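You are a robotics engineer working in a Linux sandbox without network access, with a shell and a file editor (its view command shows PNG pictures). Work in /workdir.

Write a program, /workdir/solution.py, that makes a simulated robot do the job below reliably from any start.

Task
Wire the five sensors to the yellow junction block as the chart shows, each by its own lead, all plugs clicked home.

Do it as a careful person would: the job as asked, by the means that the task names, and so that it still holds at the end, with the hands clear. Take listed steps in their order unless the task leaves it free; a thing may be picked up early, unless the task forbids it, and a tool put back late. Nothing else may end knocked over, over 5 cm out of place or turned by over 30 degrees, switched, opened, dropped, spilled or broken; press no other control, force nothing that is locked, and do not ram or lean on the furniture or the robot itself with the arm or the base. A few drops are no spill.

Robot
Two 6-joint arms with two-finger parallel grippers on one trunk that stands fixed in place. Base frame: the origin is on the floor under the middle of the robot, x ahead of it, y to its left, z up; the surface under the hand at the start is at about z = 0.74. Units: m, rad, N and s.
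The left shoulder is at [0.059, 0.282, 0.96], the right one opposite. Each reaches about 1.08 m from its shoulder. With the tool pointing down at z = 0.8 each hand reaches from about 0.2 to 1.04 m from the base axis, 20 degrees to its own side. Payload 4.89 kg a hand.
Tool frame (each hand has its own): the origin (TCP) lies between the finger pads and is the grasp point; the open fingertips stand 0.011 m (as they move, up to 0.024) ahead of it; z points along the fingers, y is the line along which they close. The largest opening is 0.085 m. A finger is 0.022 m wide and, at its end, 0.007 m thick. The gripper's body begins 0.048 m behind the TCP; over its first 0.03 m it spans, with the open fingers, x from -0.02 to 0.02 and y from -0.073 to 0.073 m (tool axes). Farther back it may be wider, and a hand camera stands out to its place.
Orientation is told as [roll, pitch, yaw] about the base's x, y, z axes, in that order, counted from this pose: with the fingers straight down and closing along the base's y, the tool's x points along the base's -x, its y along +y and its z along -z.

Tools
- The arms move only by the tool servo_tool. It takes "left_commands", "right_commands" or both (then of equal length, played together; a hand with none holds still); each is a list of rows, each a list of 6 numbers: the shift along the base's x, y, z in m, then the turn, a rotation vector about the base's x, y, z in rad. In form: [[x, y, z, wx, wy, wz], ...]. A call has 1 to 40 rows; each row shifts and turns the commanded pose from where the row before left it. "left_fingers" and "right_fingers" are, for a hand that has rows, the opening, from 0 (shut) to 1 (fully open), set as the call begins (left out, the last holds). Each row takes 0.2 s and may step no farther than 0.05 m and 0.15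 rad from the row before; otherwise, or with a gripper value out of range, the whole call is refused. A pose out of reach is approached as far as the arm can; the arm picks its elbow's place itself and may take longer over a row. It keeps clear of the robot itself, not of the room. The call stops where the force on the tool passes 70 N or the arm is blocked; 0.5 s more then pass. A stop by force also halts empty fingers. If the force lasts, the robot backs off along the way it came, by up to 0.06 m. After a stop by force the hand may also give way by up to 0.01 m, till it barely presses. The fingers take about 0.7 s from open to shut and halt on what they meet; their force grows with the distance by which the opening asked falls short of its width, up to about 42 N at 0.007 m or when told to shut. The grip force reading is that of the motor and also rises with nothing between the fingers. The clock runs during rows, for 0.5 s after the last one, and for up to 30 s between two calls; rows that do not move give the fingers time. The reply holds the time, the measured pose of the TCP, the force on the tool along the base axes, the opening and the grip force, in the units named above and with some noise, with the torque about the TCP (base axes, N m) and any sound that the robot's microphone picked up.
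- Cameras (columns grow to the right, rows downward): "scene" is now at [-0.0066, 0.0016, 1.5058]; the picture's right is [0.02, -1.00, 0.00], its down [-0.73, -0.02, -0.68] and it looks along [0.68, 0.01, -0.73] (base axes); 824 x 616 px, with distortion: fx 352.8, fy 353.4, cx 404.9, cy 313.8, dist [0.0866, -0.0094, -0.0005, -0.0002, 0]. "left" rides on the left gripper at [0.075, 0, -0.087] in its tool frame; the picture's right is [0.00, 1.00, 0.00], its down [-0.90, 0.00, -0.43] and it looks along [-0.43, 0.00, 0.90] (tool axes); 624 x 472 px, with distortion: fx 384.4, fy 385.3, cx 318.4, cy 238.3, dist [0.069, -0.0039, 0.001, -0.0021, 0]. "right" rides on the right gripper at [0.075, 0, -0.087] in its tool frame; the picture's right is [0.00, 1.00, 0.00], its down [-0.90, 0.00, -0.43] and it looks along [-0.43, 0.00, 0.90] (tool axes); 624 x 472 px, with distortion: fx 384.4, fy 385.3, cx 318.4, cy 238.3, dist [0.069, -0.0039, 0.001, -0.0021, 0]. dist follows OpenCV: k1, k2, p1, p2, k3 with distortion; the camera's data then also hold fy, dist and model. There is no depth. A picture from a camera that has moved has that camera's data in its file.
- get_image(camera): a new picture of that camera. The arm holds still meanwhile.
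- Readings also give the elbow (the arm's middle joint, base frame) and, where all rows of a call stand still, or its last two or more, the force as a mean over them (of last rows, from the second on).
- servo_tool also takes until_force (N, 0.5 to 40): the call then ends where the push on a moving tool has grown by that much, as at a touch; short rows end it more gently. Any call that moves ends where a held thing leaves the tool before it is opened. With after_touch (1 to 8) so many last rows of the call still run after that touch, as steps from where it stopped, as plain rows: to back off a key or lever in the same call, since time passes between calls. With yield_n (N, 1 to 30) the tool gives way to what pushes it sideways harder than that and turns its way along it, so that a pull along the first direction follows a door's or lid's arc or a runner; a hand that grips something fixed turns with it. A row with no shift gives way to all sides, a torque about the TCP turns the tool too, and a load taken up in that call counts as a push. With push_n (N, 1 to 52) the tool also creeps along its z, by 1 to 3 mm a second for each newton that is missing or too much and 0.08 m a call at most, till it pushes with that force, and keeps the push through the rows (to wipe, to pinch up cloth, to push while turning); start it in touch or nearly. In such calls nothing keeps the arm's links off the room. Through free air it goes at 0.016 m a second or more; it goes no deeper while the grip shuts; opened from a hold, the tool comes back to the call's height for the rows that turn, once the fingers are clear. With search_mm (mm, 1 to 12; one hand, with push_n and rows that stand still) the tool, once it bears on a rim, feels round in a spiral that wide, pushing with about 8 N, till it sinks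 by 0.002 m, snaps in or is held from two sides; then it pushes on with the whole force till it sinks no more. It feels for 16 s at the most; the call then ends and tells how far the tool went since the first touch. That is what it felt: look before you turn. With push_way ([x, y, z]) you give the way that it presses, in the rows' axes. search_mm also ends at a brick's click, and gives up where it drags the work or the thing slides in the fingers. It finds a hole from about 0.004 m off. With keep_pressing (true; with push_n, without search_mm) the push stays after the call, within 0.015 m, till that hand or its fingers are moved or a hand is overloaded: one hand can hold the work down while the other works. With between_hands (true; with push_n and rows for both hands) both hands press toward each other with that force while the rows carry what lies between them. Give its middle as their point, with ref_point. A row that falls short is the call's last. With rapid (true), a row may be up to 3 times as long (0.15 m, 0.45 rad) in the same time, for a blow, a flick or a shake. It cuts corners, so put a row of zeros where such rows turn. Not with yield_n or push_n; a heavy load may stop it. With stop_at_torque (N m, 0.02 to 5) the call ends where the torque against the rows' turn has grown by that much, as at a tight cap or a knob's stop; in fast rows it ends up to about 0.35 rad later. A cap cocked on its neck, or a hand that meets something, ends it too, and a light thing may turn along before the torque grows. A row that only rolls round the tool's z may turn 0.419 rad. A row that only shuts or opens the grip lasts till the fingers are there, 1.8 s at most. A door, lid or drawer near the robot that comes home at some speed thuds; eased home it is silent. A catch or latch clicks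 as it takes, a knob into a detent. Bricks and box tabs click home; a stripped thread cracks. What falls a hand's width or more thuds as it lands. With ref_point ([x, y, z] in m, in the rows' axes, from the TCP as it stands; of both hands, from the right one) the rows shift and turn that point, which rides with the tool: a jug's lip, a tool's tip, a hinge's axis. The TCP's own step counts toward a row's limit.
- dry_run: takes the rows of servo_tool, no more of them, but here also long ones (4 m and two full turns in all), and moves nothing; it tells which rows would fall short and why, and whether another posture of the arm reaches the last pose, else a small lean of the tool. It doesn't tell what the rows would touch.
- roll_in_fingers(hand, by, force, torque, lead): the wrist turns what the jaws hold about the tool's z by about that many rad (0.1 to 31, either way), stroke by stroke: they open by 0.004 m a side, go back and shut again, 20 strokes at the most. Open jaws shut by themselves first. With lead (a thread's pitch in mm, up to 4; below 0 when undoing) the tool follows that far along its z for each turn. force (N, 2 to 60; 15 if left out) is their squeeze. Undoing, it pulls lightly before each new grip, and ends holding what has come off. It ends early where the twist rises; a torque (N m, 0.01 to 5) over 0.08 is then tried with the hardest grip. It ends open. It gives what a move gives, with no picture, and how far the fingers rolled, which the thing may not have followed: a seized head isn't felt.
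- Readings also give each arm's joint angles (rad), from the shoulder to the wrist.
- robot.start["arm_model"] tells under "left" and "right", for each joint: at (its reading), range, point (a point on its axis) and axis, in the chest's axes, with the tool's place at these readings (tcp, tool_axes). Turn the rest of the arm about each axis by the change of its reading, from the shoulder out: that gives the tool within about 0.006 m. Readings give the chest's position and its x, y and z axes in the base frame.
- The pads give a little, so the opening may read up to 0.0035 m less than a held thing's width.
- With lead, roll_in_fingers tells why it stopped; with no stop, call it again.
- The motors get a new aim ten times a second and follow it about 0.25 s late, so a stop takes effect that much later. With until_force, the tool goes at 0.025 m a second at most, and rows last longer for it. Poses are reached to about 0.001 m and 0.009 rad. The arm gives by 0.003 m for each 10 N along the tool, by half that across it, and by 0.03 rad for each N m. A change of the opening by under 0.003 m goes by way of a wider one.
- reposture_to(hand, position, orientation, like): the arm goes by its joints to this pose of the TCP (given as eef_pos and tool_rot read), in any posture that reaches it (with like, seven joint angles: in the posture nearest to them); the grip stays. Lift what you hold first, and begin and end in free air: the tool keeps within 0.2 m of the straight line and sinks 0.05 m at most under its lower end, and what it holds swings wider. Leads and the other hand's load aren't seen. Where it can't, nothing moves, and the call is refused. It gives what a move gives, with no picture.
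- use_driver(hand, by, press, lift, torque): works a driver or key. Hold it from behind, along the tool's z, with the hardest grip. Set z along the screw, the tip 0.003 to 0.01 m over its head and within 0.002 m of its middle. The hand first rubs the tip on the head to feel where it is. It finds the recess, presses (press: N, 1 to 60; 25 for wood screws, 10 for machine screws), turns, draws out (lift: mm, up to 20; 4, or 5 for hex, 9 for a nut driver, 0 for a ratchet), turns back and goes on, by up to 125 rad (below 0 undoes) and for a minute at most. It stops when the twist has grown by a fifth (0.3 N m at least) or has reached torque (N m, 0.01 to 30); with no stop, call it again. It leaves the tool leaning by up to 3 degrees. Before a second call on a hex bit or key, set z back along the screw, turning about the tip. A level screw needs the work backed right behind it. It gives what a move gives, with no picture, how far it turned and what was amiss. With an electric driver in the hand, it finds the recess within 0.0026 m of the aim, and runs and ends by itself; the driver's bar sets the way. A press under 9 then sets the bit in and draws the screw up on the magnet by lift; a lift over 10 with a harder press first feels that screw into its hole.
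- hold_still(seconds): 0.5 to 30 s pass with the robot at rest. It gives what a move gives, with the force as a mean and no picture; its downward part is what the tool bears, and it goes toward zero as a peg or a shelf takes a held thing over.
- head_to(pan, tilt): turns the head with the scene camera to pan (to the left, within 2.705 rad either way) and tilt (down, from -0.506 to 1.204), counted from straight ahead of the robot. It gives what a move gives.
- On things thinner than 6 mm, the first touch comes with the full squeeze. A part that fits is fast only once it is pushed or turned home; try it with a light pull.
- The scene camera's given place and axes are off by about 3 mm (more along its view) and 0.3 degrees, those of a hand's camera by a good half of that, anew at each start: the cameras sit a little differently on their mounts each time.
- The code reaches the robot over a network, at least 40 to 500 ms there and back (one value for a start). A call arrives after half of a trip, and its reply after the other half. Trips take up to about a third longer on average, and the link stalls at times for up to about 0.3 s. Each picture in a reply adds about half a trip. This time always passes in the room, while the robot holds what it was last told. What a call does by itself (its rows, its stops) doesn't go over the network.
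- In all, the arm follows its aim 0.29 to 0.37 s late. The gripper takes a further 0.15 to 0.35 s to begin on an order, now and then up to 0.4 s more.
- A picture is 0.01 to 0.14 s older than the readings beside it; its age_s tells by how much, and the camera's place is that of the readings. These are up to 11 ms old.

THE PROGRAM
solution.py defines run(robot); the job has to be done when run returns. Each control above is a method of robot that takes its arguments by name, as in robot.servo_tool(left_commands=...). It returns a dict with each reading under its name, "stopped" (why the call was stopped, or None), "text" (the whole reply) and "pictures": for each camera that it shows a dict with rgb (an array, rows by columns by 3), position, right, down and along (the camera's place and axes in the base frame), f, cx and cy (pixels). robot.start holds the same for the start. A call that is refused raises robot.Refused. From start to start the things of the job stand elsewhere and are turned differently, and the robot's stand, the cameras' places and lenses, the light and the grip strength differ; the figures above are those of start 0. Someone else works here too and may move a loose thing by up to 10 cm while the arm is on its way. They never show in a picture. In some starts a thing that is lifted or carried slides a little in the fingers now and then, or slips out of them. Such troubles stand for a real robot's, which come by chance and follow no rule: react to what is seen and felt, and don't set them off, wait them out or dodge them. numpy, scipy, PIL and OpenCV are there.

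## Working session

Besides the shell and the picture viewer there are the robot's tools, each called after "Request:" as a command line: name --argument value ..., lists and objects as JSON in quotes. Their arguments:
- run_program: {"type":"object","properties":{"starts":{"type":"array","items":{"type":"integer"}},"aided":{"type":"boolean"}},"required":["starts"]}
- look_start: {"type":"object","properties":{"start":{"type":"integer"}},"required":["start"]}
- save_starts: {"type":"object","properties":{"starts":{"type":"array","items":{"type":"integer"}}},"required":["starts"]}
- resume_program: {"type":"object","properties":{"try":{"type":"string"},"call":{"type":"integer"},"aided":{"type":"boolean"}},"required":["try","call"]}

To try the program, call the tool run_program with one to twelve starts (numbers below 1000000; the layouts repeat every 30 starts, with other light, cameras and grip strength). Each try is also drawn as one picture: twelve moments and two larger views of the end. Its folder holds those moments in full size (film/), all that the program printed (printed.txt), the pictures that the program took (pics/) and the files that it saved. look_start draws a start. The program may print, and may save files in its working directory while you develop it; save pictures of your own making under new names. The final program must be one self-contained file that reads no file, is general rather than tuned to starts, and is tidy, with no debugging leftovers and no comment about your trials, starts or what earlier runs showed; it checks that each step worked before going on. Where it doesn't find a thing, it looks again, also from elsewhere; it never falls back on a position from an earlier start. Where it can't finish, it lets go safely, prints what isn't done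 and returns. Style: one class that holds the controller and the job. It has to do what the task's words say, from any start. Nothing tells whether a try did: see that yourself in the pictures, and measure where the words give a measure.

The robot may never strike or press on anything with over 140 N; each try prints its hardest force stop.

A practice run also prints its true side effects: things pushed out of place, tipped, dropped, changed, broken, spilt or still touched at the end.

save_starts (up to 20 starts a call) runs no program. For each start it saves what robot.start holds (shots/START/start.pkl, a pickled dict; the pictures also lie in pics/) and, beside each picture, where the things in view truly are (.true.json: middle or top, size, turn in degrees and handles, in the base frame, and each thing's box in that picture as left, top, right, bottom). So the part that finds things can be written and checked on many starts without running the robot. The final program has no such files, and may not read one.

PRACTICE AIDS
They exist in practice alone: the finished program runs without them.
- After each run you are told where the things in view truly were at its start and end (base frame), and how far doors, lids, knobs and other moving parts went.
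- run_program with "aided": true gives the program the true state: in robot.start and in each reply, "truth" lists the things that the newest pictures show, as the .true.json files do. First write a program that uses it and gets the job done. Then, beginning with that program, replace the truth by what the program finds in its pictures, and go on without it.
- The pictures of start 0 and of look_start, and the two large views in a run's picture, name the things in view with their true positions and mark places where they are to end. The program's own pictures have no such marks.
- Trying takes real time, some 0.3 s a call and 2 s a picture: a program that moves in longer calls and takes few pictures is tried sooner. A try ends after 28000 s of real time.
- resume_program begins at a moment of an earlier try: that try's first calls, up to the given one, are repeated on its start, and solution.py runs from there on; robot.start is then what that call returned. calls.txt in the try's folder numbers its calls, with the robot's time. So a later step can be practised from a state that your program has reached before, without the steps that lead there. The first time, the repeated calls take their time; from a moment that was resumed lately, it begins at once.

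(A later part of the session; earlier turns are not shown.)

```bash
cd /workdir && sed -n 420,830p /tmp/f.py
```

```text
    """How well a view fits plugs that have the middles of their bodies at these points."""
    marks = [(s, t, 1 / 9) for s in (-0.0085, 0, 0.0085) for t in (-0.0045, 0, 0.0045)]
    marks += [(-0.0185, 0, 0.25), (-0.0265, 0, 0.2), (0.0165, 0, -0.2), (0.0205, 0, -0.1), (0.04, 0, -0.1)]
    marks += [(s, k * t, -0.09) for s, t in ((-0.0075, 0.011), (0.0075, 0.011), (-0.0225, 0.0085), (0.028, 0.0085)) for k in (-1, 1)]
    along, across, weights = np.array(marks).T
    sides = unit(np.cross(ways, middles - view.place))
    points = middles[..., None, :] + along[:, None] * ways[..., None, :] + across[:, None] * sides[..., None, :]
    return sample(view, colour_layer(view, colour), points) @ weights


def lying_plugs(view, colour, near, reach, free):
    """The plugs of a colour that lie flat within reach of a point, the surest first."""
    points = sheet(near, level(0), level(np.pi / 2), reach, reach, 0.001)
    drawn = sample(view, colour_layer(view, colour), points)
    drawn[(points - view.place) @ view.axes[:, 2] < 0.05] = 0
    thick, wide = (cv2.blur(drawn, (size, size))[::2, ::2] for size in (11, 35))
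    spots = points[::2, ::2][(thick > 0.62) & (wide < 0.72)]
    spots = spots[free(spots)][:4000]
    if not len(spots):
        return []
    ways = level(np.radians(np.arange(0, 360, 6)))
    scores = plug_score(view, colour, spots[:, None], ways)
    plugs = []
    for _ in range(8):
        spot, turn = np.unravel_index(np.argmax(scores), scores.shape)
        if scores[spot, turn] < 0.6:
            break
        scores[np.linalg.norm(spots - spots[spot], axis=1) < 0.014] = 0
        plugs += [fit_plug([view], Record(colour=colour, seam=spots[spot] - BODY_END / 2 * way, way=way)) for way in (ways[turn], -ways[turn])]
    return distinct(plug for plug in plugs if plug and free(middle_of(plug)))


def hanging_plug(views, colour, near):
    """The plug of a colour that hangs near a point, straight or aslant; or None."""
    steps = np.arange(-0.08, 0.081, 0.003)
    middles = near + np.stack(grid(steps, steps, steps), -1)
    for view in views:
        scale = view.lens[0, 0] / np.linalg.norm(near - view.place)
        thick, wide = (cv2.blur(colour_layer(view, colour), (int(size * scale),) * 2) for size in (0.011, 0.035))
        middles = middles[sample(view, ((thick > 0.7) & (wide < 0.72)).astype(np.float32), middles) > 0.5]
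        if not len(middles):
            return None
    middles = middles[::len(middles) // 1500 + 1]
    tilt, toward = grid(np.arange(0.05, 1.4, 0.2), np.arange(0, 6.2, 0.3))
    ways = np.sin(tilt)[:, None] * level(toward) - np.cos(tilt)[:, None] * UP
    scores = np.mean([plug_score(view, colour, middles[:, None], ways) for view in views], 0)
    spot, turn = np.unravel_index(np.argmax(scores), scores.shape)
    plug = Record(colour=colour, seam=middles[spot] - BODY_END / 2 * ways[turn], way=ways[turn])
    for _ in range(2):
        plug = plug and fit_plug(views, plug)
    return plug


def middle_of(plug):
    return plug.seam + BODY_END / 2 * plug.way


def distinct(plugs):
    """The plugs by their doubt, each only once."""
    kept = []
    for plug in sorted(plugs, key=lambda plug: plug.doubt):
        if all(np.linalg.norm(middle_of(plug) - middle_of(other)) > 0.013 for other in kept):
            kept.append(plug)
    return kept


def lead_points(view, colour, z):
    """Where the thin things of a colour lie, if they lie at this height."""
    mask = (colour_layer(view, colour) > 0.35).astype(np.uint8)
    size = int(0.024 * view.lens[0, 0] / (view.place[2] - z)) | 1
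    broad = cv2.morphologyEx(np.maximum(mask, view.clear < 0.5), cv2.MORPH_OPEN, np.ones((size, size), np.uint8))
    pieces = blobs(mask * (1 - cv2.dilate(broad, np.ones((7, 7), np.uint8))), 25)
    return at_height(view, np.concatenate(pieces), z) if pieces else np.zeros((0, 3))


def crossing(points, others):
    return min(len(points), len(others)) > 150 and cKDTree(points).query(others)[0].min() < 0.004


def lies_free(view, plugs):
    """Whether a view shows both plugs of a lead, and nothing lying across the cable between them."""
    if len(plugs) < 2:
        return False
    mask = (colour_layer(view, plugs[0].colour) > 0.35) | (view.clear < 0.5)
    mask[[0, -1]] = mask[:, [0, -1]] = True
    labels = cv2.connectedComponents(mask.astype(np.uint8))[1].astype(np.float32)
    ends = sample(view, labels, np.array([middle_of(plug) for plug in plugs]))
    return abs(ends[0] - ends[1]) < 0.01


def colour_over(views, colour, socket, low, high):
    """The most that any view shows of a colour where a plug in a socket would be, between two heights."""
    faces = [socket + PLUG_RADIUS * level(bearing(view.place - socket) + np.linspace(-0.6, 0.6, 7)) for view in views]
    heights = np.linspace(low, high, 8)[:, None, None] * UP
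    return max(sample(view, colour_layer(view, colour), face + heights).mean() for view, face in zip(views, faces))


def seat_gap(view, colour, socket):
    """How far the plug between a hand's fingers is seen to stand out of a socket; zero if its seam is hidden."""
    view.clear[:] = 1
    gaps = np.arange(-0.003, 0.006, 0.00025)
    steps = [colour_over([view], colour, socket, seam, seam + 0.003) - colour_over([view], colour, socket, seam - 0.003, seam) for seam in SHOULDER + gaps]
    return gaps[np.argmax(steps)] if max(steps) > 0.5 else 0.0


class Wiring:
    """The controller of the two arms, and the job."""

    def __init__(self, robot):
        self.robot = robot
        self.reading = robot.start
        self.arms = {hand: self.arm_geometry(hand) for hand in HANDS}
        self.aim = {hand: self.pose(hand) for hand in HANDS}
        self.opening = {hand: FULL_OPENING for hand in HANDS}
        self.mount = {hand: np.zeros(6) for hand in HANDS}
        self.table = 0.74
        self.centre = np.array([0.66, 0.0, self.table])
        self.axes = np.eye(3)
        self.solids = []
        self.chart = []
        self.cables = []
        self.sockets = {}
        self.wiring = {}
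        self.spots = list(SEARCH_SPOTS)
        self.misses = []
        self.held = {}
        self.plugged = {}
        self.attempts = Counter()
        self.pops = 0
        self.doubted = {}
        self.inspected = False
        self.setbacks = 0

    # ---------------------------------------------------------------- the arms' geometry

    def arm_geometry(self, hand):
        model = self.reading["arm_model"][hand]
        point, axis = np.array(model["point"]), np.array(model["axis"])
        tcp, pointing, side = np.array(model["tcp"]), np.array(model["tool_axes"])[2], axis[1]
        wrist = tcp + pointing * dot(point[5] - tcp, pointing)

        def in_plane(v):
            return np.linalg.norm(v - side * dot(v, side))

        return Record(base=point[0] + self.reading["chest position"], offset=dot(wrist - point[0], side),
                      upper=in_plane(point[3] - point[1]), fore=in_plane(point[4] - point[3]),
                      link=in_plane(wrist - point[4]), tool=np.linalg.norm(tcp - wrist), range=np.array(model["range"]))

    def posture(self, hand, place, axes):
        """The arm's angles and links at tool poses, and how far (m) each pose is within reach."""
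        arm, z = self.arms[hand], axes[..., 2]
        wrist = place - arm.tool * z
        span = wrist - arm.base
        heading = bearing(span) - np.arcsin(np.clip(arm.offset / np.hypot(span[..., 0], span[..., 1]), -1, 1))
        out, side = level(heading), level(heading + np.pi / 2)
        link = unit(np.cross(z, side))
        hinge = wrist - arm.link * link
        ahead, high = dot(hinge - arm.base, out), (hinge - arm.base)[..., 2]
        stretch = np.hypot(ahead, high)
        bend = np.arccos(np.clip((stretch ** 2 - arm.upper ** 2 - arm.fore ** 2) / (2 * arm.upper * arm.fore), -1, 1))
        lean = np.arctan2(ahead, high) - np.arctan2(arm.fore * np.sin(bend), arm.upper + arm.fore * np.cos(bend))
        elbow = arm.base + arm.upper * (np.sin(lean)[..., None] * out + np.cos(lean)[..., None] * UP)
        rise, swing = np.arctan2(link[..., 2], dot(link, out)), np.arcsin(np.clip(dot(z, side), -1, 1))
        twist = np.arctan2(-dot(axes[..., 0], np.cross(z, link)), -dot(axes[..., 0], link))
        spare = np.minimum.reduce([arm.range[6, 1] - np.abs(twist) - 0.06, arm.range[3, 1] - bend - 0.2, 1.35 - np.abs(swing),
                                   lean - arm.range[1, 0] - 0.6, 1.9 - np.abs(rise), 1.7 - np.abs(heading)])
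        inward = arm.offset * side
        balls = [((wrist + hinge) / 2, 0.042), (hinge + 0.2 * inward, 0.048), (hinge - 0.5 * inward, 0.045)]
        balls += [(hinge - inward + share * (elbow - hinge), 0.048) for share in (0, 0.15, 0.3, 0.5, 0.75)]
        return Record(angles=np.stack([heading, rise, swing, twist], -1),
                      reach=np.minimum(arm.upper + arm.fore - stretch, 0.15 * spare),
                      centres=np.stack([c for c, _ in balls], -2), radii=np.array([r for _, r in balls]))

    @staticmethod
    def axes_at(angles):
        heading, rise, swing, twist = (angles[..., k, None] for k in range(4))
        side = level(heading[..., 0] + np.pi / 2)
        link = np.cos(rise) * level(heading[..., 0]) + np.sin(rise) * UP
        z = np.cos(swing) * np.cross(side, link) + np.sin(swing) * side
        return axes_from(z, -np.cos(twist) * link - np.sin(twist) * np.cross(z, link))

    def body(self, hand, place, axes, opening):
        """Balls that cover hand and forearm at tool poses: centres, radii, and the reach to spare."""
        balls, arm = hand_balls(opening), self.posture(hand, place, axes)
        centres = place[..., None, :] + np.einsum("...ij,kj->...ki", axes, balls[:, :3])
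        return np.concatenate([centres, arm.centres], -2), np.r_[balls[:, 3], arm.radii], arm.reach

    def room(self, hand, place, axes, opening=None, without=None, beside=None):
        """For tool poses, beside those of the other hand: the reach to spare and the gap to the nearest thing."""
        centres, radii, reach = self.body(hand, place, axes, self.opening[hand] if opening is None else opening)
        gaps = centres[..., 2] - self.table
        gaps[..., :12] += 0.02
        gaps = np.minimum(gaps, TABLE_SIDE + 0.05 - np.abs(centres[..., 1] - self.centre[1]))
        trunk = box([0, 0, 0.6], [0.15, 0.5, 0.36])
        for solid in [trunk] + self.solids + self.chart + self.cables + [self.standing_plug(key) for key in self.plugged if key != without]:
            gaps = np.minimum(gaps, distance_to_box(centres, solid))
        other = other_hand(hand)
        others, other_radii, _ = self.body(other, *(beside or self.aim[other]), self.opening[other])
        for k in range(10, len(other_radii)):
            gaps = np.minimum(gaps, np.linalg.norm(centres - others[..., k, None, :], axis=-1) - other_radii[k] - 0.02)
        return reach, (gaps - radii).min(-1)

    def standing_plug(self, key):
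        top = SHOULDER - SLEEVE_END
        return box(self.sockets[key] + UP * top / 2, [0.006, 0.006, top / 2], self.axes)

    # ---------------------------------------------------------------- moving

    def pose(self, hand):
        turn = Rotation.from_euler("xyz", self.reading[hand + "_tool_rot"]).as_matrix()
        return np.array(self.reading[hand + "_eef_pos"], float), turn @ HAND_DOWN

    def force(self, hand):
        return np.array(self.reading[hand + "_wrist_force"], float)

    def heard(self, sound):
        return sounded(self.reading, sound)

    def call(self, control, **arguments):
        """Use one of the robot's controls, and count the plugs that are heard to pop out."""
        try:
            reply = control(**arguments)
        except self.robot.Refused as refusal:
            raise Trouble(f"a call was refused ({refusal})") from None
        self.pops += sounded(reply, "pop")
        return reply

    def send(self, moves, **options):
        """Play rows, given for one hand or for both; tell whether they ran to their end."""
        for first in range(0, max(map(len, moves.values())), 40):
            parts = {hand: np.array(rows[first:first + 40], float) for hand, rows in moves.items()}
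            for hand, rows in parts.items():
                options.update({hand + "_commands": rows.tolist(), hand + "_fingers": self.opening[hand] / FULL_OPENING})
            self.reading = self.call(self.robot.servo_tool, **options)
            cut_short = self.reading["stopped"] or "short by" in self.reading["text"] or "push_n" in options
            for hand, rows in parts.items():
                place, axes = self.aim[hand]
                for row in rows:
                    place, axes = place + row[:3], Rotation.from_rotvec(row[3:]).as_matrix() @ axes
                self.aim[hand] = self.pose(hand) if cut_short else (place, axes)
            if self.reading["stopped"]:
                return False
        return True

    def follow(self, hand, poses, step=0.03, rest=0, **options):
        """Go through poses on straight lines, then rest for some rows."""
        rows, (place, axes) = [], self.aim[hand]
        for next_place, next_axes in poses:
            shift, turn = next_place - place, turn_between(axes, next_axes)
            count = max(1, int(np.ceil(max(np.linalg.norm(shift) / step, np.linalg.norm(turn) / 0.14) - 1e-6)))
            rows += [np.r_[shift, turn] / count] * count
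            place, axes = next_place, next_axes
        return self.send({hand: rows + [np.zeros(6)] * rest}, **options)

    def shift(self, hand, by, **options):
        place, axes = self.aim[hand]
        return self.follow(hand, [(place + by, axes)], **options)

    def set_fingers(self, hand, opening, rows=5):
        self.opening[hand] = opening
        self.send({hand: [np.zeros(6)] * rows})

    def path(self, hand, start, goal, lift=0.0, step=0.03):
        """Poses from start to goal, on a line or an arch, with the wrist turning within its range."""
        first, last = (self.posture(hand, *pose).angles for pose in (start, goal))
        top = max(start[0][2], goal[0][2]) + lift
        corners = [start[0], goal[0]]
        if lift:
            corners[1:1] = [np.r_[start[0][:2], top], np.r_[goal[0][:2], top]]
        poses = []
        for k, (here, there) in enumerate(zip(corners, corners[1:])):
            turning = not lift or k == 1
            turn = np.linalg.norm(turn_between(start[1], goal[1])) + 0.3 * np.abs(last - first).max() if turning else 0
            count = int(max(np.linalg.norm(there - here) / step, turn / 0.14)) + 1
            for share in np.arange(1, count + 1) / count:
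                axes = self.axes_at(first + share * (last - first)) if turning else (start, None, goal)[k][1]
                poses.append((here + share * (there - here), axes))
        return poses

    def safe_path(self, hand, start, goal, step):
        """The lowest path that stays in reach and clear of things; or else one round them, or away from the other hand."""
        best, best_merit = None, 0.0
        ends = self.room(hand, *(np.array(part) for part in zip(start, goal)))
        middle = np.r_[(start[0][:2] + goal[0][:2]) / 2 - 0.12 * unit(goal[0] - self.arms[hand].base)[:2],
                       max(start[0][2], goal[0][2], self.table + 0.24)]
        angles = (self.posture(hand, *start).angles + self.posture(hand, *goal).angles) / 2
        detour = (middle, self.axes_at(angles))
        options = [self.path(hand, start, goal, lift, step) for lift in (0.0, 0.01, 0.05, 0.1, 0.16)]
        options.append(self.path(hand, start, detour, 0.01, step) + self.path(hand, detour, goal, 0.01, step))
        away = level(bearing(start[0] + goal[0] - 2 * self.aim[other_hand(hand)][0]))
        for distance in (0.06, 0.12, 0.2):
            stops = [start, (start[0] + distance * away, start[1]), (goal[0] + distance * away, goal[1]), goal]
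            options.append([pose for leg in zip(stops, stops[1:]) for pose in self.path(hand, *leg, step=step)])
        for poses in options:
            places, axes = (np.array(part) for part in zip(*poses))
            reach, gap = self.room(hand, places, axes)
            from_ends = [np.linalg.norm(places - end[0], axis=1) for end in (start, goal)]
            wanted = np.minimum.reduce([np.full(len(poses), 0.05)] + [0.8 * e + 0.3 * d for e, d in zip(ends[1], from_ends)])
            merit = min((gap - wanted).min() + 0.05, 0.05 + 5 * (reach.min() - min(0.004, ends[0].min() - 0.001)))
            if merit >= 0.05:
                return poses
            if merit > best_merit and gap.min() > min(0.004, ends[1].min() - 0.001) and reach.min() > -0.003:
                best, best_merit = poses, merit
        return best

    def travel(self, hand, place, axes, step=0.035, rest=1):
        poses = self.safe_path(hand, self.aim[hand], (place, axes), step)
        if poses is None:
            raise Trouble(f"no clear way for the {hand} hand")
        if not self.follow(hand, poses, step=step, rest=rest):
            raise Trouble(f"the {hand} hand was stopped: {self.reading['stopped']}")

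    def parking_pose(self, hand):
        return np.array([0.42, 0.5 * side_of(hand), self.table + 0.36]), HAND_DOWN

    def park(self, hand):
        if np.linalg.norm(self.aim[hand][0] - self.parking_pose(hand)[0]) > 0.02:
            self.travel(hand, *self.parking_pose(hand), step=0.045, rest=0)

    def make_way_for(self, hand):
        self.park(other_hand(hand))

    # ---------------------------------------------------------------- looking

    def view_of(self, camera, picture):
        lens = np.array([[picture["f"], 0, picture["cx"]], [0, picture.get("fy", picture["f"]), picture["cy"]], [0, 0, 1.0]])
        axes = Rotation.from_matrix(np.c_[picture["right"], picture["down"], picture["along"]]).as_matrix()
        view = Record(camera=camera, lens=lens, dist=np.array(picture.get("dist", np.zeros(5)), float), layers={},
                      given=(np.array(picture["position"], float), axes), rgb=picture["rgb"])
        view.image, view.white = balanced(picture["rgb"])
        self.place_view(view, self.mount.get(camera, np.zeros(6)))
        hidden = np.zeros(view.image.shape[:2], np.uint8)
        for hand in HANDS:
            centres, radii, _ = self.body(hand, *self.pose(hand), self.reading[hand + "_width"])
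            depths = (centres - view.place) @ view.axes[:, 2]
            sizes = picture["f"] * (radii + 0.003) / np.maximum(depths, 1e-3)
            for pixel, size, depth in zip(project(view, centres), sizes, depths):
                if depth > 0.055:
                    cv2.circle(hidden, (int(pixel[0]), int(pixel[1])), int(size) + 2, 1, -1)
        view.clear = (1 - hidden).astype(np.float32)
        return view

    @staticmethod
    def place_view(view, mount):
        """Set a view's pose from the given one and the way its camera sits on the mount."""
        place, axes = view.given
        view.place, view.axes = place + axes @ mount[:3], axes @ Rotation.from_rotvec(mount[3:]).as_matrix()

    def picture(self, camera):
        return self.view_of(camera, self.call(self.robot.get_image, camera=camera)["pictures"][camera])

    def viewpoint(self, hand, target, distance, along=-UP, downward=None, raised=0.12, within=0.8):
        """The best pose to see a target from about this way, with the picture's down toward a bearing."""
        tilt, toward, roll = grid(np.radians(np.arange(0, 81, 8)), np.radians(np.arange(0, 360, 20)), np.radians(np.arange(0, 360, 15)))
        ways = np.sin(tilt)[:, None] * level(toward) - np.cos(tilt)[:, None] * UP
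        off = np.arccos(np.clip(ways @ unit(along), -1, 1))
        ways, roll, off = (a[off < within] for a in (ways, roll, off))
        down = axes_from(ways, level(roll))[..., 0]
        sight = ways * np.cos(raised) + down * np.sin(raised)
        axes = axes_from(sight, np.cross(down, ways)) @ CAMERA_AXES.T
        places = target - distance * ways - axes @ CAMERA_PLACE
        cost = off + (0.5 * np.abs(wrapped(roll - downward)) if downward is not None else 0)
        cost = cost + 0.1 * np.abs(self.posture(hand, places, axes).angles - self.posture(hand, *self.aim[hand]).angles).sum(-1)
        order = np.argsort(cost)[:1500]
        reach, gap = self.room(hand, places[order], axes[order])
        lowest = (places[order] + axes[order] @ PAD_CORNER)[:, 2] - self.table
        good = order[(reach > 0.015) & (gap > 0.04) & (lowest > 0.03)]
        return (cost[good[0]], places[good[0]], axes[good[0]]) if len(good) else None

    def look_at(self, target, distance, hand=None, **wishes):
        """Take a picture of a spot with the given hand, or else with the one on its side."""
        if hand is None:
            hand = HANDS[int(target[1] < 0)]
        self.make_way_for(hand)
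        self.opening[hand] = FULL_OPENING
        for farther in (0.0, 0.06, 0.12):
            found = self.viewpoint(hand, target, distance + farther, **wishes)
            if found:
                self.travel(hand, *found[1:], step=0.045, rest=2)
                return self.picture(hand)
        raise Trouble("a spot is out of sight")

    def local(self, ahead, left, up=0.0):
        """A point given from the foot of the block's middle port, along the block's axes."""
        return self.centre + self.axes @ [ahead, left, up]

    # ---------------------------------------------------------------- the block, the sensors and the chart

    def find_block(self):
        """Find the yellow block roughly, with the head camera."""
        for pan in (None, 0.0, 0.45, -0.45):
            if pan is not None:
                self.reading = self.call(self.robot.head_to, pan=pan, tilt=0.83)
            view = self.picture("scene")
            for pixels in blobs(colour_layer(view, "yellow") > 0.5, 150):
                points = at_height(view, pixels, self.table + 0.7 * BLOCK_HEIGHT)
                middle, way = long_axis(points)
                if 0.24 < np.ptp(points @ way) < 0.36 and np.linalg.norm(middle[:2]) < 1.1:
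                    self.axes = axes_from(UP, np.cross(way * np.sign(way[1]), UP))
                    self.centre = np.r_[middle[:2], self.table] + 0.008 * self.axes[:, 0]
                    self.solids = [box(self.local(0.08, 0, 0.03), [0.13, 0.2, 0.04], self.axes)]
                    self.chart = [box(self.local(0.4, 0, 0.13), [0.14, 0.45, 0.14], self.axes)]
                    return
        raise Trouble("the yellow block is not to be seen")

    def measure_sockets(self, views):
        """Fit the two rows of sockets and the seats of both hand cameras to the rings in these views."""
        rows = []
        for guess, reach in ((self.local(0, 0, BLOCK_HEIGHT), 0.05), (self.local(0.15, 0, SENSOR_HEIGHT), 0.08)):
            score, middle, turn = find_row(views, guess, self.axes, reach)
            if score < 0.45:
```

```bash
cd /workdir && sed -n 830,1210p /tmp/f.py
```

```text
            if score < 0.45:
                raise Trouble("the sockets are not to be seen")
            rows.append(np.r_[middle, turn])
        first = np.r_[rows[0], rows[1], np.zeros(12)]
        spread = np.r_[[1, 1, 0.0002, 1, 1, 1, 1, 1], ([0.0015] * 3 + [0.004] * 3) * 2]

        def unpack(values):
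            self.mount = dict(zip(HANDS, values[8:].reshape(2, 6)))
            for view in views:
                self.place_view(view, self.mount[view.camera])
            return np.concatenate([row_of_sockets(row[:3], row[3]) for row in values[:8].reshape(2, 4)])

        def misfit(values):
            sockets = unpack(values)
            errors = [(project(view, sockets[k]) - pixel) / 0.25 for view, k, pixel in seen]
            return np.r_[np.ravel(errors), (values - first) / spread, (values[6] - values[2] - SENSOR_HEIGHT + BLOCK_HEIGHT) / 0.001]

        values = first
        for reach in (0.006, 0.003):
            seen = [(view, k, ring_pixel(view, socket, reach)) for k, socket in enumerate(unpack(values)) for view in views]
            seen = [sighting for sighting in seen if sighting[2] is not None]
            if len(seen) < 5 * len(views):
                raise Trouble("too few sockets are to be seen")
            values = least_squares(misfit, values, x_scale=1e-3, loss="soft_l1").x
        error = np.median(np.abs(misfit(values)[:2 * len(seen)]))
        if error > 3:
            raise Trouble("the views of the sockets do not agree")
        self.sockets = dict(zip(itertools.product(("port", "sensor"), range(SOCKETS)), unpack(values)))
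        self.table = values[2] - BLOCK_HEIGHT
        self.centre, self.axes = np.r_[values[:2], self.table], axes_from(UP, level(values[3]))
        foot, axes = np.r_[values[4:6], self.table], axes_from(UP, level(values[7]))
        self.solids = [box(self.local(-0.006, 0, BLOCK_HEIGHT / 2), [0.026, 0.147, BLOCK_HEIGHT / 2], self.axes),
                       box(foot + UP * SENSOR_HEIGHT / 2, [0.018, 0.138, SENSOR_HEIGHT / 2], axes),
                       box(foot + axes @ [0.036, 0, 0.015], [0.018, 0.152, 0.015], axes)]

    def label_sheet(self, key):
        """The points of a socket's label: on a sensor's front, or on the block before a port."""
        ahead, left = self.axes[:, 0], self.axes[:, 1]
        if key[0] == "sensor":
            return sheet(self.sockets[key] - 0.0175 * ahead - 0.016 * UP, -UP, -left, 0.009, 0.025, 0.0005)
        return sheet(self.sockets[key] - 0.0235 * ahead, -ahead, -left, 0.009, 0.009, 0.0004)

    def match_chart(self, view, chart, label_views):
        """For each colour on the chart, the sensor and the port whose labels match its row; or None."""
        found = []
        for kind, offset, half in (("sensor", -0.165, 0.06), ("port", 0.139, 0.026)):
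            cells = [chart.middle + ((row - 2) * ROW_PITCH - 0.0065) * chart.down + offset * chart.right for row in range(SOCKETS)]
            cells = [ink_on(view, sheet(cell, chart.down, chart.right, 0.0185, half, 0.0008)) for cell in cells]
            labels = [[ink_on(other, self.label_sheet((kind, k))) for other in label_views] for k in range(SOCKETS)]
            labels = [[label for label in seen if label is not None] for seen in labels]
            if any(cell is None for cell in cells) or not all(labels):
                return None
            cells = [cut_out(cell) for cell in cells]
            if kind == "sensor":
                sizes = [[(width, min(round(width * len(cell) / len(cell.T)), 30)) for width in range(64, 86, 3)] for cell in cells]
            else:
                sizes = [list(itertools.product((14, 17, 20, 23), (27, 30)))] * len(cells)
            scores = [max(([likeness(cell, label, size) for cell, size in zip(cells, sizes)] for label in seen), key=max) for seen in labels]
            order = pairing(np.array(scores).T)
            if order is None:
                return None
            found.append([(kind, k) for k in order])
        return dict(zip(chart.colours, zip(*found)))

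    def read_chart(self, label_views):
        """Find the chart, note it as an obstacle, and read which lead joins which sockets."""
        spot, chart = self.local(0.33, 0, 0.12), None
        for hand, distance, aside in (("left", 0.56, 0), ("right", 0.5, 0), ("left", 0.5, 0.2), ("right", 0.5, -0.2),
                                      ("left", 0.44, 0), ("right", 0.6, 0)):
            target = spot + (aside * self.axes[:, 1] if chart is None else 0)
            view = self.look_at(target, distance, hand, along=unit(self.axes[:, 0] - 0.75 * UP), downward=0, raised=0.05)
            seen = chart_pose(view)
            if seen is None:
                continue
            chart = seen
            spot = chart.middle - 0.024 * chart.right
            back = np.cross(UP, chart.right)
            self.chart = [box(spot - 0.033 * chart.down, [0.005, 0.215, 0.155], axes_from(-chart.down, back)),
                          box(np.r_[spot[:2], self.table + 0.05] + 0.07 * back, [0.06, 0.21, 0.06], axes_from(UP, back))]
            wiring = self.match_chart(view, chart, label_views)
            if wiring:
                return wiring
        raise Trouble("the chart cannot be read")

    def survey(self):
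        """Measure the sockets from several sides with both hands, then read the chart."""
        for hand in HANDS:
            self.park(hand)
        self.find_block()
        views, middle, farther = [], self.local(0.062, 0, 0.04), 0.02 * (self.setbacks % 4)
        for hand, side in zip(HANDS, (1, -1)):
            views.append(self.look_at(middle, 0.28 + farther, hand, along=0.7 * self.axes[:, 0] - UP, downward=0, raised=0.06))
            views += [self.look_at(middle, 0.27 + farther, hand, downward=side * toward, raised=0.0) for toward in (1.57, -1.4)]
        self.measure_sockets(views)
        self.wiring = self.read_chart(views)

    # ---------------------------------------------------------------- finding a lead on the table

    def on_open_table(self, points, eye):
        """Which points are on the table, and neither in nor behind the block, the sensors or the chart."""
        ahead, left, _ = np.moveaxis((points - self.centre) @ self.axes, -1, 0)
        free = (ahead > TABLE_FRONT) & (ahead < 0.55) & (np.abs(left) < TABLE_SIDE)
        toward = unit(eye - points)
        for solid, along in itertools.product(self.solids + self.chart[:1], (0, 0.015, 0.03, 0.05, 0.075)):
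            free &= distance_to_box(points + along * toward, solid) > 0.002
        return free

    def plugs_in(self, view, colour, near, reach, doubt):
        near = np.r_[near[:2], self.table + PLUG_RADIUS]
        plugs = lying_plugs(view, colour, near, reach, lambda points: self.on_open_table(points, view.place))
        return [plug for plug in plugs if plug.doubt < doubt and -1.5 < plug.swell < 13 * doubt]

    def cable_in(self, view, colour):
        points = lead_points(view, colour, self.table + CABLE_RADIUS)
        return points[self.on_open_table(points, view.place)]

    def look_over(self, spot, distance):
        """Look down on a part of the table, with the fingers toward the block."""
        downward = -np.sign(dot(spot - self.centre, self.axes[:, 1])) * np.pi / 2
        return self.look_at(np.r_[spot[:2], self.table], distance, downward=downward, raised=0.2)

    def rank_of(self, colour, crossed=()):
        """How late a lead should come.

        Inner sensors come first, while there is room round them, and a lead takes the turn of any that it crosses.
        A wide lead's loop swings back over the sensor that faces its port, so it waits for that sensor's plug.
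        """
        sensor, port = self.wiring[colour]
        turn = min(abs(self.wiring[lead][0][1] - SOCKETS // 2) for lead in (colour, *crossed))
        return turn + 0.6 * max(abs(sensor[1] - port[1]) - 1, 0) ** 2 * (("sensor", port[1]) not in self.plugged)

    def plans_in(self, view, spot, loose):
        """The ways to get at those of the loose leads that a view shows, each with its cost."""
        cables, plans = {colour: self.cable_in(view, colour) for colour in LEADS}, []
        for colour in loose:
            plugs = self.plugs_in(view, colour, spot, 0.26, doubt=0.16)[:2]
            others = np.concatenate([points for other, points in cables.items() if other != colour])
            crossed = [other for other in loose if crossing(cables[colour], cables[other])]
            delay = self.rank_of(colour, crossed) - min(map(self.rank_of, loose)) + 1.2 * (not lies_free(view, plugs))
            options = self.grasp_plans(plugs, others) + self.laying_plans(colour, plugs, cables[colour], others)
            for plan in options:
                plan.due = delay <= 0
                plan.cost += 5 * delay
            plans += options
        return plans

    def fetch_lead(self, loose):
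        """Look over the table, spot by spot, and lift a loose lead by a plug; or lay it out so that this can be done."""
        plans = []
        for count, (ahead, left, distance) in enumerate(self.spots):
            with contextlib.suppress(Trouble):
                plans += self.plans_in(self.look_over(self.local(ahead, left), distance), self.local(ahead, left), loose)
            best = min(plans, key=lambda plan: plan.cost, default=None)
            if best and (count or best.due):
                if count == 1:
                    self.spots[:2] = self.spots[1::-1]
                return best.act(best)
        raise Trouble("no loose lead is to be seen within reach")

    # ---------------------------------------------------------------- picking a plug up

    def grasp_pose(self, plug, slant):
        """The tool pose that has the pads on both sides of a lying plug's body, their corners just over the table."""
        depth = PLUG_RADIUS - 0.0012
        touching = -depth / np.tan(slant), min(depth * np.tan(slant), (0.022 - depth * np.cos(slant)) / np.sin(slant))
        axes = axes_from(np.cos(slant) * plug.way - np.sin(slant) * UP, plug.way + UP)
        corner = plug.seam - (0.0115 + np.mean(touching)) * plug.way - depth * UP
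        return corner - axes @ PAD_CORNER, axes

    @staticmethod
    def finger_room(middle, way, others, opening=PLUG_OPENING):
        """How far the nearest of some points is from where the fingers go down."""
        footprint = box(middle, [0.014, opening / 2 + 0.006, 0.05], axes_from(UP, way))
        return distance_to_box(np.reshape(others, (-1, 3)), footprint).min(initial=0.02)

    def grasp_plans(self, plugs, others):
        """The ways to grip one of a lead's plugs, each with its cost."""
        plans = []
        for plug, opening in itertools.product(plugs, (PLUG_OPENING, 0.022)):
            middle = middle_of(plug) - 0.003 * plug.way
            twin = [twin.seam + along * twin.way for twin in plugs if twin is not plug for along in np.linspace(BODY_END, SHOULDER, 5)]
            if self.finger_room(middle, plug.way, twin, opening) < PLUG_RADIUS - 0.001:
                continue
            cost = 100 * (PLUG_OPENING - opening) + 6 * plug.doubt + 150 * max(0.004 - self.finger_room(middle, plug.way, others, opening), 0)
            cost += 4 * sum(np.linalg.norm(plug.seam - miss) < 0.015 for miss in self.misses)
            for hand, slant in itertools.product(HANDS, np.radians([30, 35, 42, 50, 60, 72, 85])):
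                place, axes = self.grasp_pose(plug, slant)
                places = np.array([place, place - 0.06 * axes[:, 2], place + 0.08 * UP])
                reach, gap = self.room(hand, places, np.array([axes] * 3), opening, beside=self.parking_pose(other_hand(hand)))
                if reach.min() > 0.006 and gap.min() > 0.001:
                    awkward = 2 * abs(slant - 0.62) + 120 * max(0.008 - gap.min(), 0) + 20 * max(0.04 - reach.min(), 0)
                    awkward += 0.5 * abs(self.posture(hand, place, axes).angles[2]) + 3 * abs(place[1] - self.arms[hand].base[1])
                    plans.append(Record(act=self.pick, cost=cost + awkward, plug=plug, hand=hand, slant=slant, opening=opening))
        return plans

    def laying_plans(self, colour, plugs, cable, others):
        """The ways to pinch a lead's cable near one end and lay it out on the open table, each with its cost."""
        plans = []
        for point in cable[::max(len(cable) // 40, 1)] if plugs or len(cable) > 150 else []:
            piece = cable[np.linalg.norm(cable - point, axis=1) < 0.02]
            if len(piece) < 30:
                continue
            middle, way = long_axis(piece)
            if np.ptp(piece @ way) < 0.034 or np.ptp(piece @ np.cross(UP, way)) > 0.01:
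                continue
            hand = HANDS[int(dot(middle - self.centre, self.axes[:, 1]) < 0)]
            axes = axes_from(-UP, way * np.sign(dot(way, self.arms[hand].base - middle)))
            place = np.r_[middle[:2], self.table + PAD_CORNER[2]]
            reach, gap = self.room(hand, np.array([place, place + 0.06 * UP]), np.array([axes] * 2), PLUG_OPENING, beside=self.parking_pose(other_hand(hand)))
            if reach.min() < 0.01 or gap.min() < 0.005:
                continue
            cost = 7 + 150 * max(0.006 - self.finger_room(middle, way, others), 0)
            cost += 20 * min([abs(np.linalg.norm(plug.seam - middle) - 0.09) for plug in plugs] + [0.15])
            cost += 2 * sum(np.linalg.norm(middle - miss) < 0.04 for miss in self.misses)
            plans.append(Record(act=self.lay_out, cost=cost, colour=colour, hand=hand, place=place, axes=axes, others=others))
        return plans

    def lay_out(self, plan):
        """Pinch a cable, lift it till its long end hangs, and lay it down in a line that leads away from the block."""
        hand, side = plan.hand, side_of(plan.hand)
        spots = [self.local(ahead, side * left) for ahead in (-0.02, -0.07, 0.03, 0.08) for left in (0.28, 0.34)]
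        spot = max(spots, key=lambda spot: np.linalg.norm(plan.others - spot, axis=1).min(initial=0.05))
        self.misses.append(plan.place - PAD_CORNER[2] * UP)
        self.make_way_for(hand)
        self.opening[hand] = PLUG_OPENING
        self.travel(hand, plan.place + 0.05 * UP, plan.axes)
        self.follow(hand, [(plan.place + 0.006 * UP, plan.axes)], step=0.012, rest=1)
        self.shift(hand, -0.009 * UP, step=0.001, until_force=3)
        self.shift(hand, 0.0012 * UP)
        self.set_fingers(hand, 0.0, rows=6)
        pinched = 0.0005 < self.reading[hand + "_width"] < 0.007
        self.shift(hand, 0.04 * UP, step=0.01)
        if pinched:
            self.travel(hand, spot + 0.35 * UP, HAND_DOWN, step=0.012, rest=8)
            course = [spot + side * left * self.axes[:, 1] + high * UP for left, high in ((0.02, 0.3), (0.16, 0.16), (0.22, 0.05))]
            self.follow(hand, [(point, HAND_DOWN) for point in course], step=0.012)
        self.set_fingers(hand, 0.05)
        self.shift(hand, 0.08 * UP, step=0.015)
        if not pinched:
            raise Trouble(f"the {plan.colour} cable was not pinched")

    def settle(self, hand, place, axes, tolerance=0.0004):
        """Correct the aim till the tool is measured at a pose."""
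        for _ in range(3):
            now, now_axes = self.pose(hand)
            shift, turn = place - now, turn_between(now_axes, axes)
            if np.linalg.norm(shift) < tolerance and np.linalg.norm(turn) < 0.006:
                return
            if np.linalg.norm(shift) > 0.015 or np.linalg.norm(turn) > 0.1:
                raise Trouble(f"the {hand} hand does not get to its pose")
            self.send({hand: [np.r_[shift, turn], np.zeros(6)]})

    def pick(self, plan):
        """Look at a lying plug again from close by, grip it and lift it."""
        hand, near = plan.hand, plan.plug
        self.misses.append(near.seam)
        self.make_way_for(hand)
        place, axes = self.grasp_pose(near, plan.slant)
        self.opening[hand] = plan.opening + 0.012
        self.travel(hand, place - 0.06 * axes[:, 2], axes, rest=2)
        view = self.picture(hand)
        seen = [plug for plug in self.plugs_in(view, near.colour, near.seam, 0.06, doubt=0.3)
                if np.linalg.norm(middle_of(plug) - middle_of(near)) < 0.022 and dot(plug.way, near.way) > 0.75]
        if not seen:
            raise Trouble(f"the {near.colour} plug is not where it was")
        place, axes = self.grasp_pose(seen[0], plan.slant)
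        self.opening[hand] = plan.opening
        above = place - 0.008 * axes[:, 2] + 0.004 * UP
        self.follow(hand, [(above, axes)], step=0.012, rest=2)
        self.settle(hand, above, axes, 0.0008)
        self.shift(hand, place - above, step=0.003, until_force=6, rest=1)
        sound = np.linalg.norm(self.pose(hand)[0] - place) < 0.005
        self.grip(hand, seen[0], sound)
        self.shift(hand, 0.08 * UP, step=0.015)
        self.check_grips()
        self.misses.pop()

    def grip(self, hand, plug, sound=True):
        """Shut the fingers on a plug, and note how it sits in them and whether that will do for plugging in."""
        self.set_fingers(hand, 0.0, rows=6)
        place, axes = self.pose(hand)
        self.held[hand] = Record(colour=plug.colour, seam=(plug.seam - place) @ axes * [1, 0, 1],
                                 way=unit(plug.way @ axes * [1, 0, 1]), sound=sound)
        if not self.holding(hand):
            self.let_go(hand)
            raise Trouble(f"the {plug.colour} plug was not gripped well")

    def holding(self, hand):
        return 0.0125 < self.reading[hand + "_width"] < 0.0168

    def check_grips(self):
        for hand in self.held:
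            if not self.holding(hand):
                raise Trouble(f"the {self.held[hand].colour} plug has slipped out of the {hand} hand")

    def let_go(self, hand):
        del self.held[hand]
        self.set_fingers(hand, PLUG_OPENING, rows=4)
        self.draw_clear(hand)

    def beyond_cables(self, points):
        """Which points are farther off than the cable of any connected lead reaches."""
        beyond = np.ones(len(points), bool)
        for colour in LEADS:
            ends = [self.sockets[key] + (SHOULDER - SLEEVE_END) * UP for key in self.plugged if self.plugged[key] == colour]
            if len(ends) == 2:
                beyond &= sum(np.linalg.norm(points - end, axis=1) for end in ends) > CABLE_LENGTH + 0.04
        return beyond

    def draw_off(self, hand, way, least):
        """Move a hand one way till it is beyond all cables; tell whether it got there without a tug."""
        (place, axes), steps = self.aim[hand], np.arange(0, 0.36, 0.01)
        places = place + steps[:, None] * way
        reach, gap = self.room(hand, places, np.array([axes] * len(places)))
        far = (steps >= least) & self.beyond_cables(places + axes @ PAD_CORNER) & self.beyond_cables(places + axes @ CAMERA_PLACE)
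        last = np.r_[far[:-1] | (reach[1:] < min(reach[0], 0.005)) | (gap[1:] < min(gap[0], 0.005) - 0.008), True].argmax()
        done = self.follow(hand, [(places[last], axes)], step=0.015, until_force=4)
        return done

    def draw_clear(self, hand):
        """Draw an empty hand back along its fingers. If a cable tugs at it, turn it so that the cable can slide off:
        level, with the camera hanging down, or upright, with the fingers hanging down."""
        way, start = unit(0.1 * UP - self.aim[hand][1][:, 2]), self.aim[hand][0]
        if self.draw_off(hand, way, 0.12):
            return
        for slant, pivot in ((1.45, CAMERA_PLACE), (0.2, PAD_CORNER)) * 2:
            self.shift(hand, -way * np.clip(dot(self.aim[hand][0] - start, way), 0, 0.03), step=0.015)
            place, axes = self.aim[hand]
            upright = axes_from(-UP, np.cross(axes[:, 1], -UP))
            turns = np.linspace(1, 0, 8)[:, None] * turn_between(axes, upright @ Rotation.from_rotvec([0, -slant, 0]).as_matrix())
            turned = Rotation.from_rotvec(turns).as_matrix() @ axes
            places = place + axes @ pivot - turned @ pivot
            reach, gap = self.room(hand, places, turned)
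            first = np.r_[(reach[:-1] > 0.01) & (gap[:-1] > 0.005), True].argmax()
            self.follow(hand, list(zip(places[first:], turned[first:]))[::-1], until_force=4)
            way, start = UP, self.aim[hand][0]
            if self.draw_off(hand, way, 0.04):
                return

    # ---------------------------------------------------------------- carrying a lead, and passing it between the hands

    def leaning(self, hand, seam, spread):
        """The bearing of a hand at a plug that leans this far outward from the way to its shoulder."""
        return bearing(self.arms[hand].base - seam) % (2 * np.pi) - side_of(hand) * spread

    @staticmethod
    def holding_pose(grip, seam, toward, way=-UP):
        """The tool pose that has a gripped plug's seam at a point and its tip down, the hand leaning toward a bearing."""
        axes = axes_from(way, level(toward)) @ axes_from(grip.way, -UP).T
        return seam - axes @ grip.seam, axes

    def stance(self, hand):
        """Where a hand aims to have its plug's seam, and the bearing toward which it leans."""
        place, axes = self.aim[hand]
        return place + axes @ self.held[hand].seam, bearing(-axes[:, 2]) % (2 * np.pi)

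    def carry(self, goals, step=0.02, rest=0):
        """Take the plug of one hand, or those of both together, upright to new stances."""
        starts = {hand: self.stance(hand) for hand in goals}
        count = 1 + int(max(max(np.linalg.norm(goals[hand][0] - seam) / step, abs(goals[hand][1] - toward) / 0.1)
                            for hand, (seam, toward) in starts.items()))
        moves = {}
        for hand, start in starts.items():
            stances = (np.linspace(first, last, count + 1) for first, last in zip(start, goals[hand]))
            line = list(zip(*self.holding_pose(self.held[hand], *stances)))
            if np.linalg.norm(turn_between(self.aim[hand][1], line[0][1])) > 0.03:
                self.follow(hand, line[:1])
            line[0] = self.aim[hand]
            moves[hand] = [np.r_[b[0] - a[0], turn_between(a[1], b[1])] for a, b in zip(line, line[1:])] + [np.zeros(6)] * rest
        finished = self.send(moves)
        self.check_grips()
        if not finished:
            raise Trouble(f"a hand was stopped: {self.reading['stopped']}")

    def bring_abreast(self, middle=None):
        """Bring the two held plugs side by side, well above the table: where they are, or over a point."""
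        if middle is None:
            middle = (self.stance("left")[0] + self.stance("right")[0]) / 2
        seams = {hand: np.r_[middle[:2], self.table + 0.26] + 0.09 * side_of(hand) * self.axes[:, 1] for hand in HANDS}
        self.carry({hand: (seam, self.leaning(hand, seam, 0.5)) for hand, seam in seams.items()})
```

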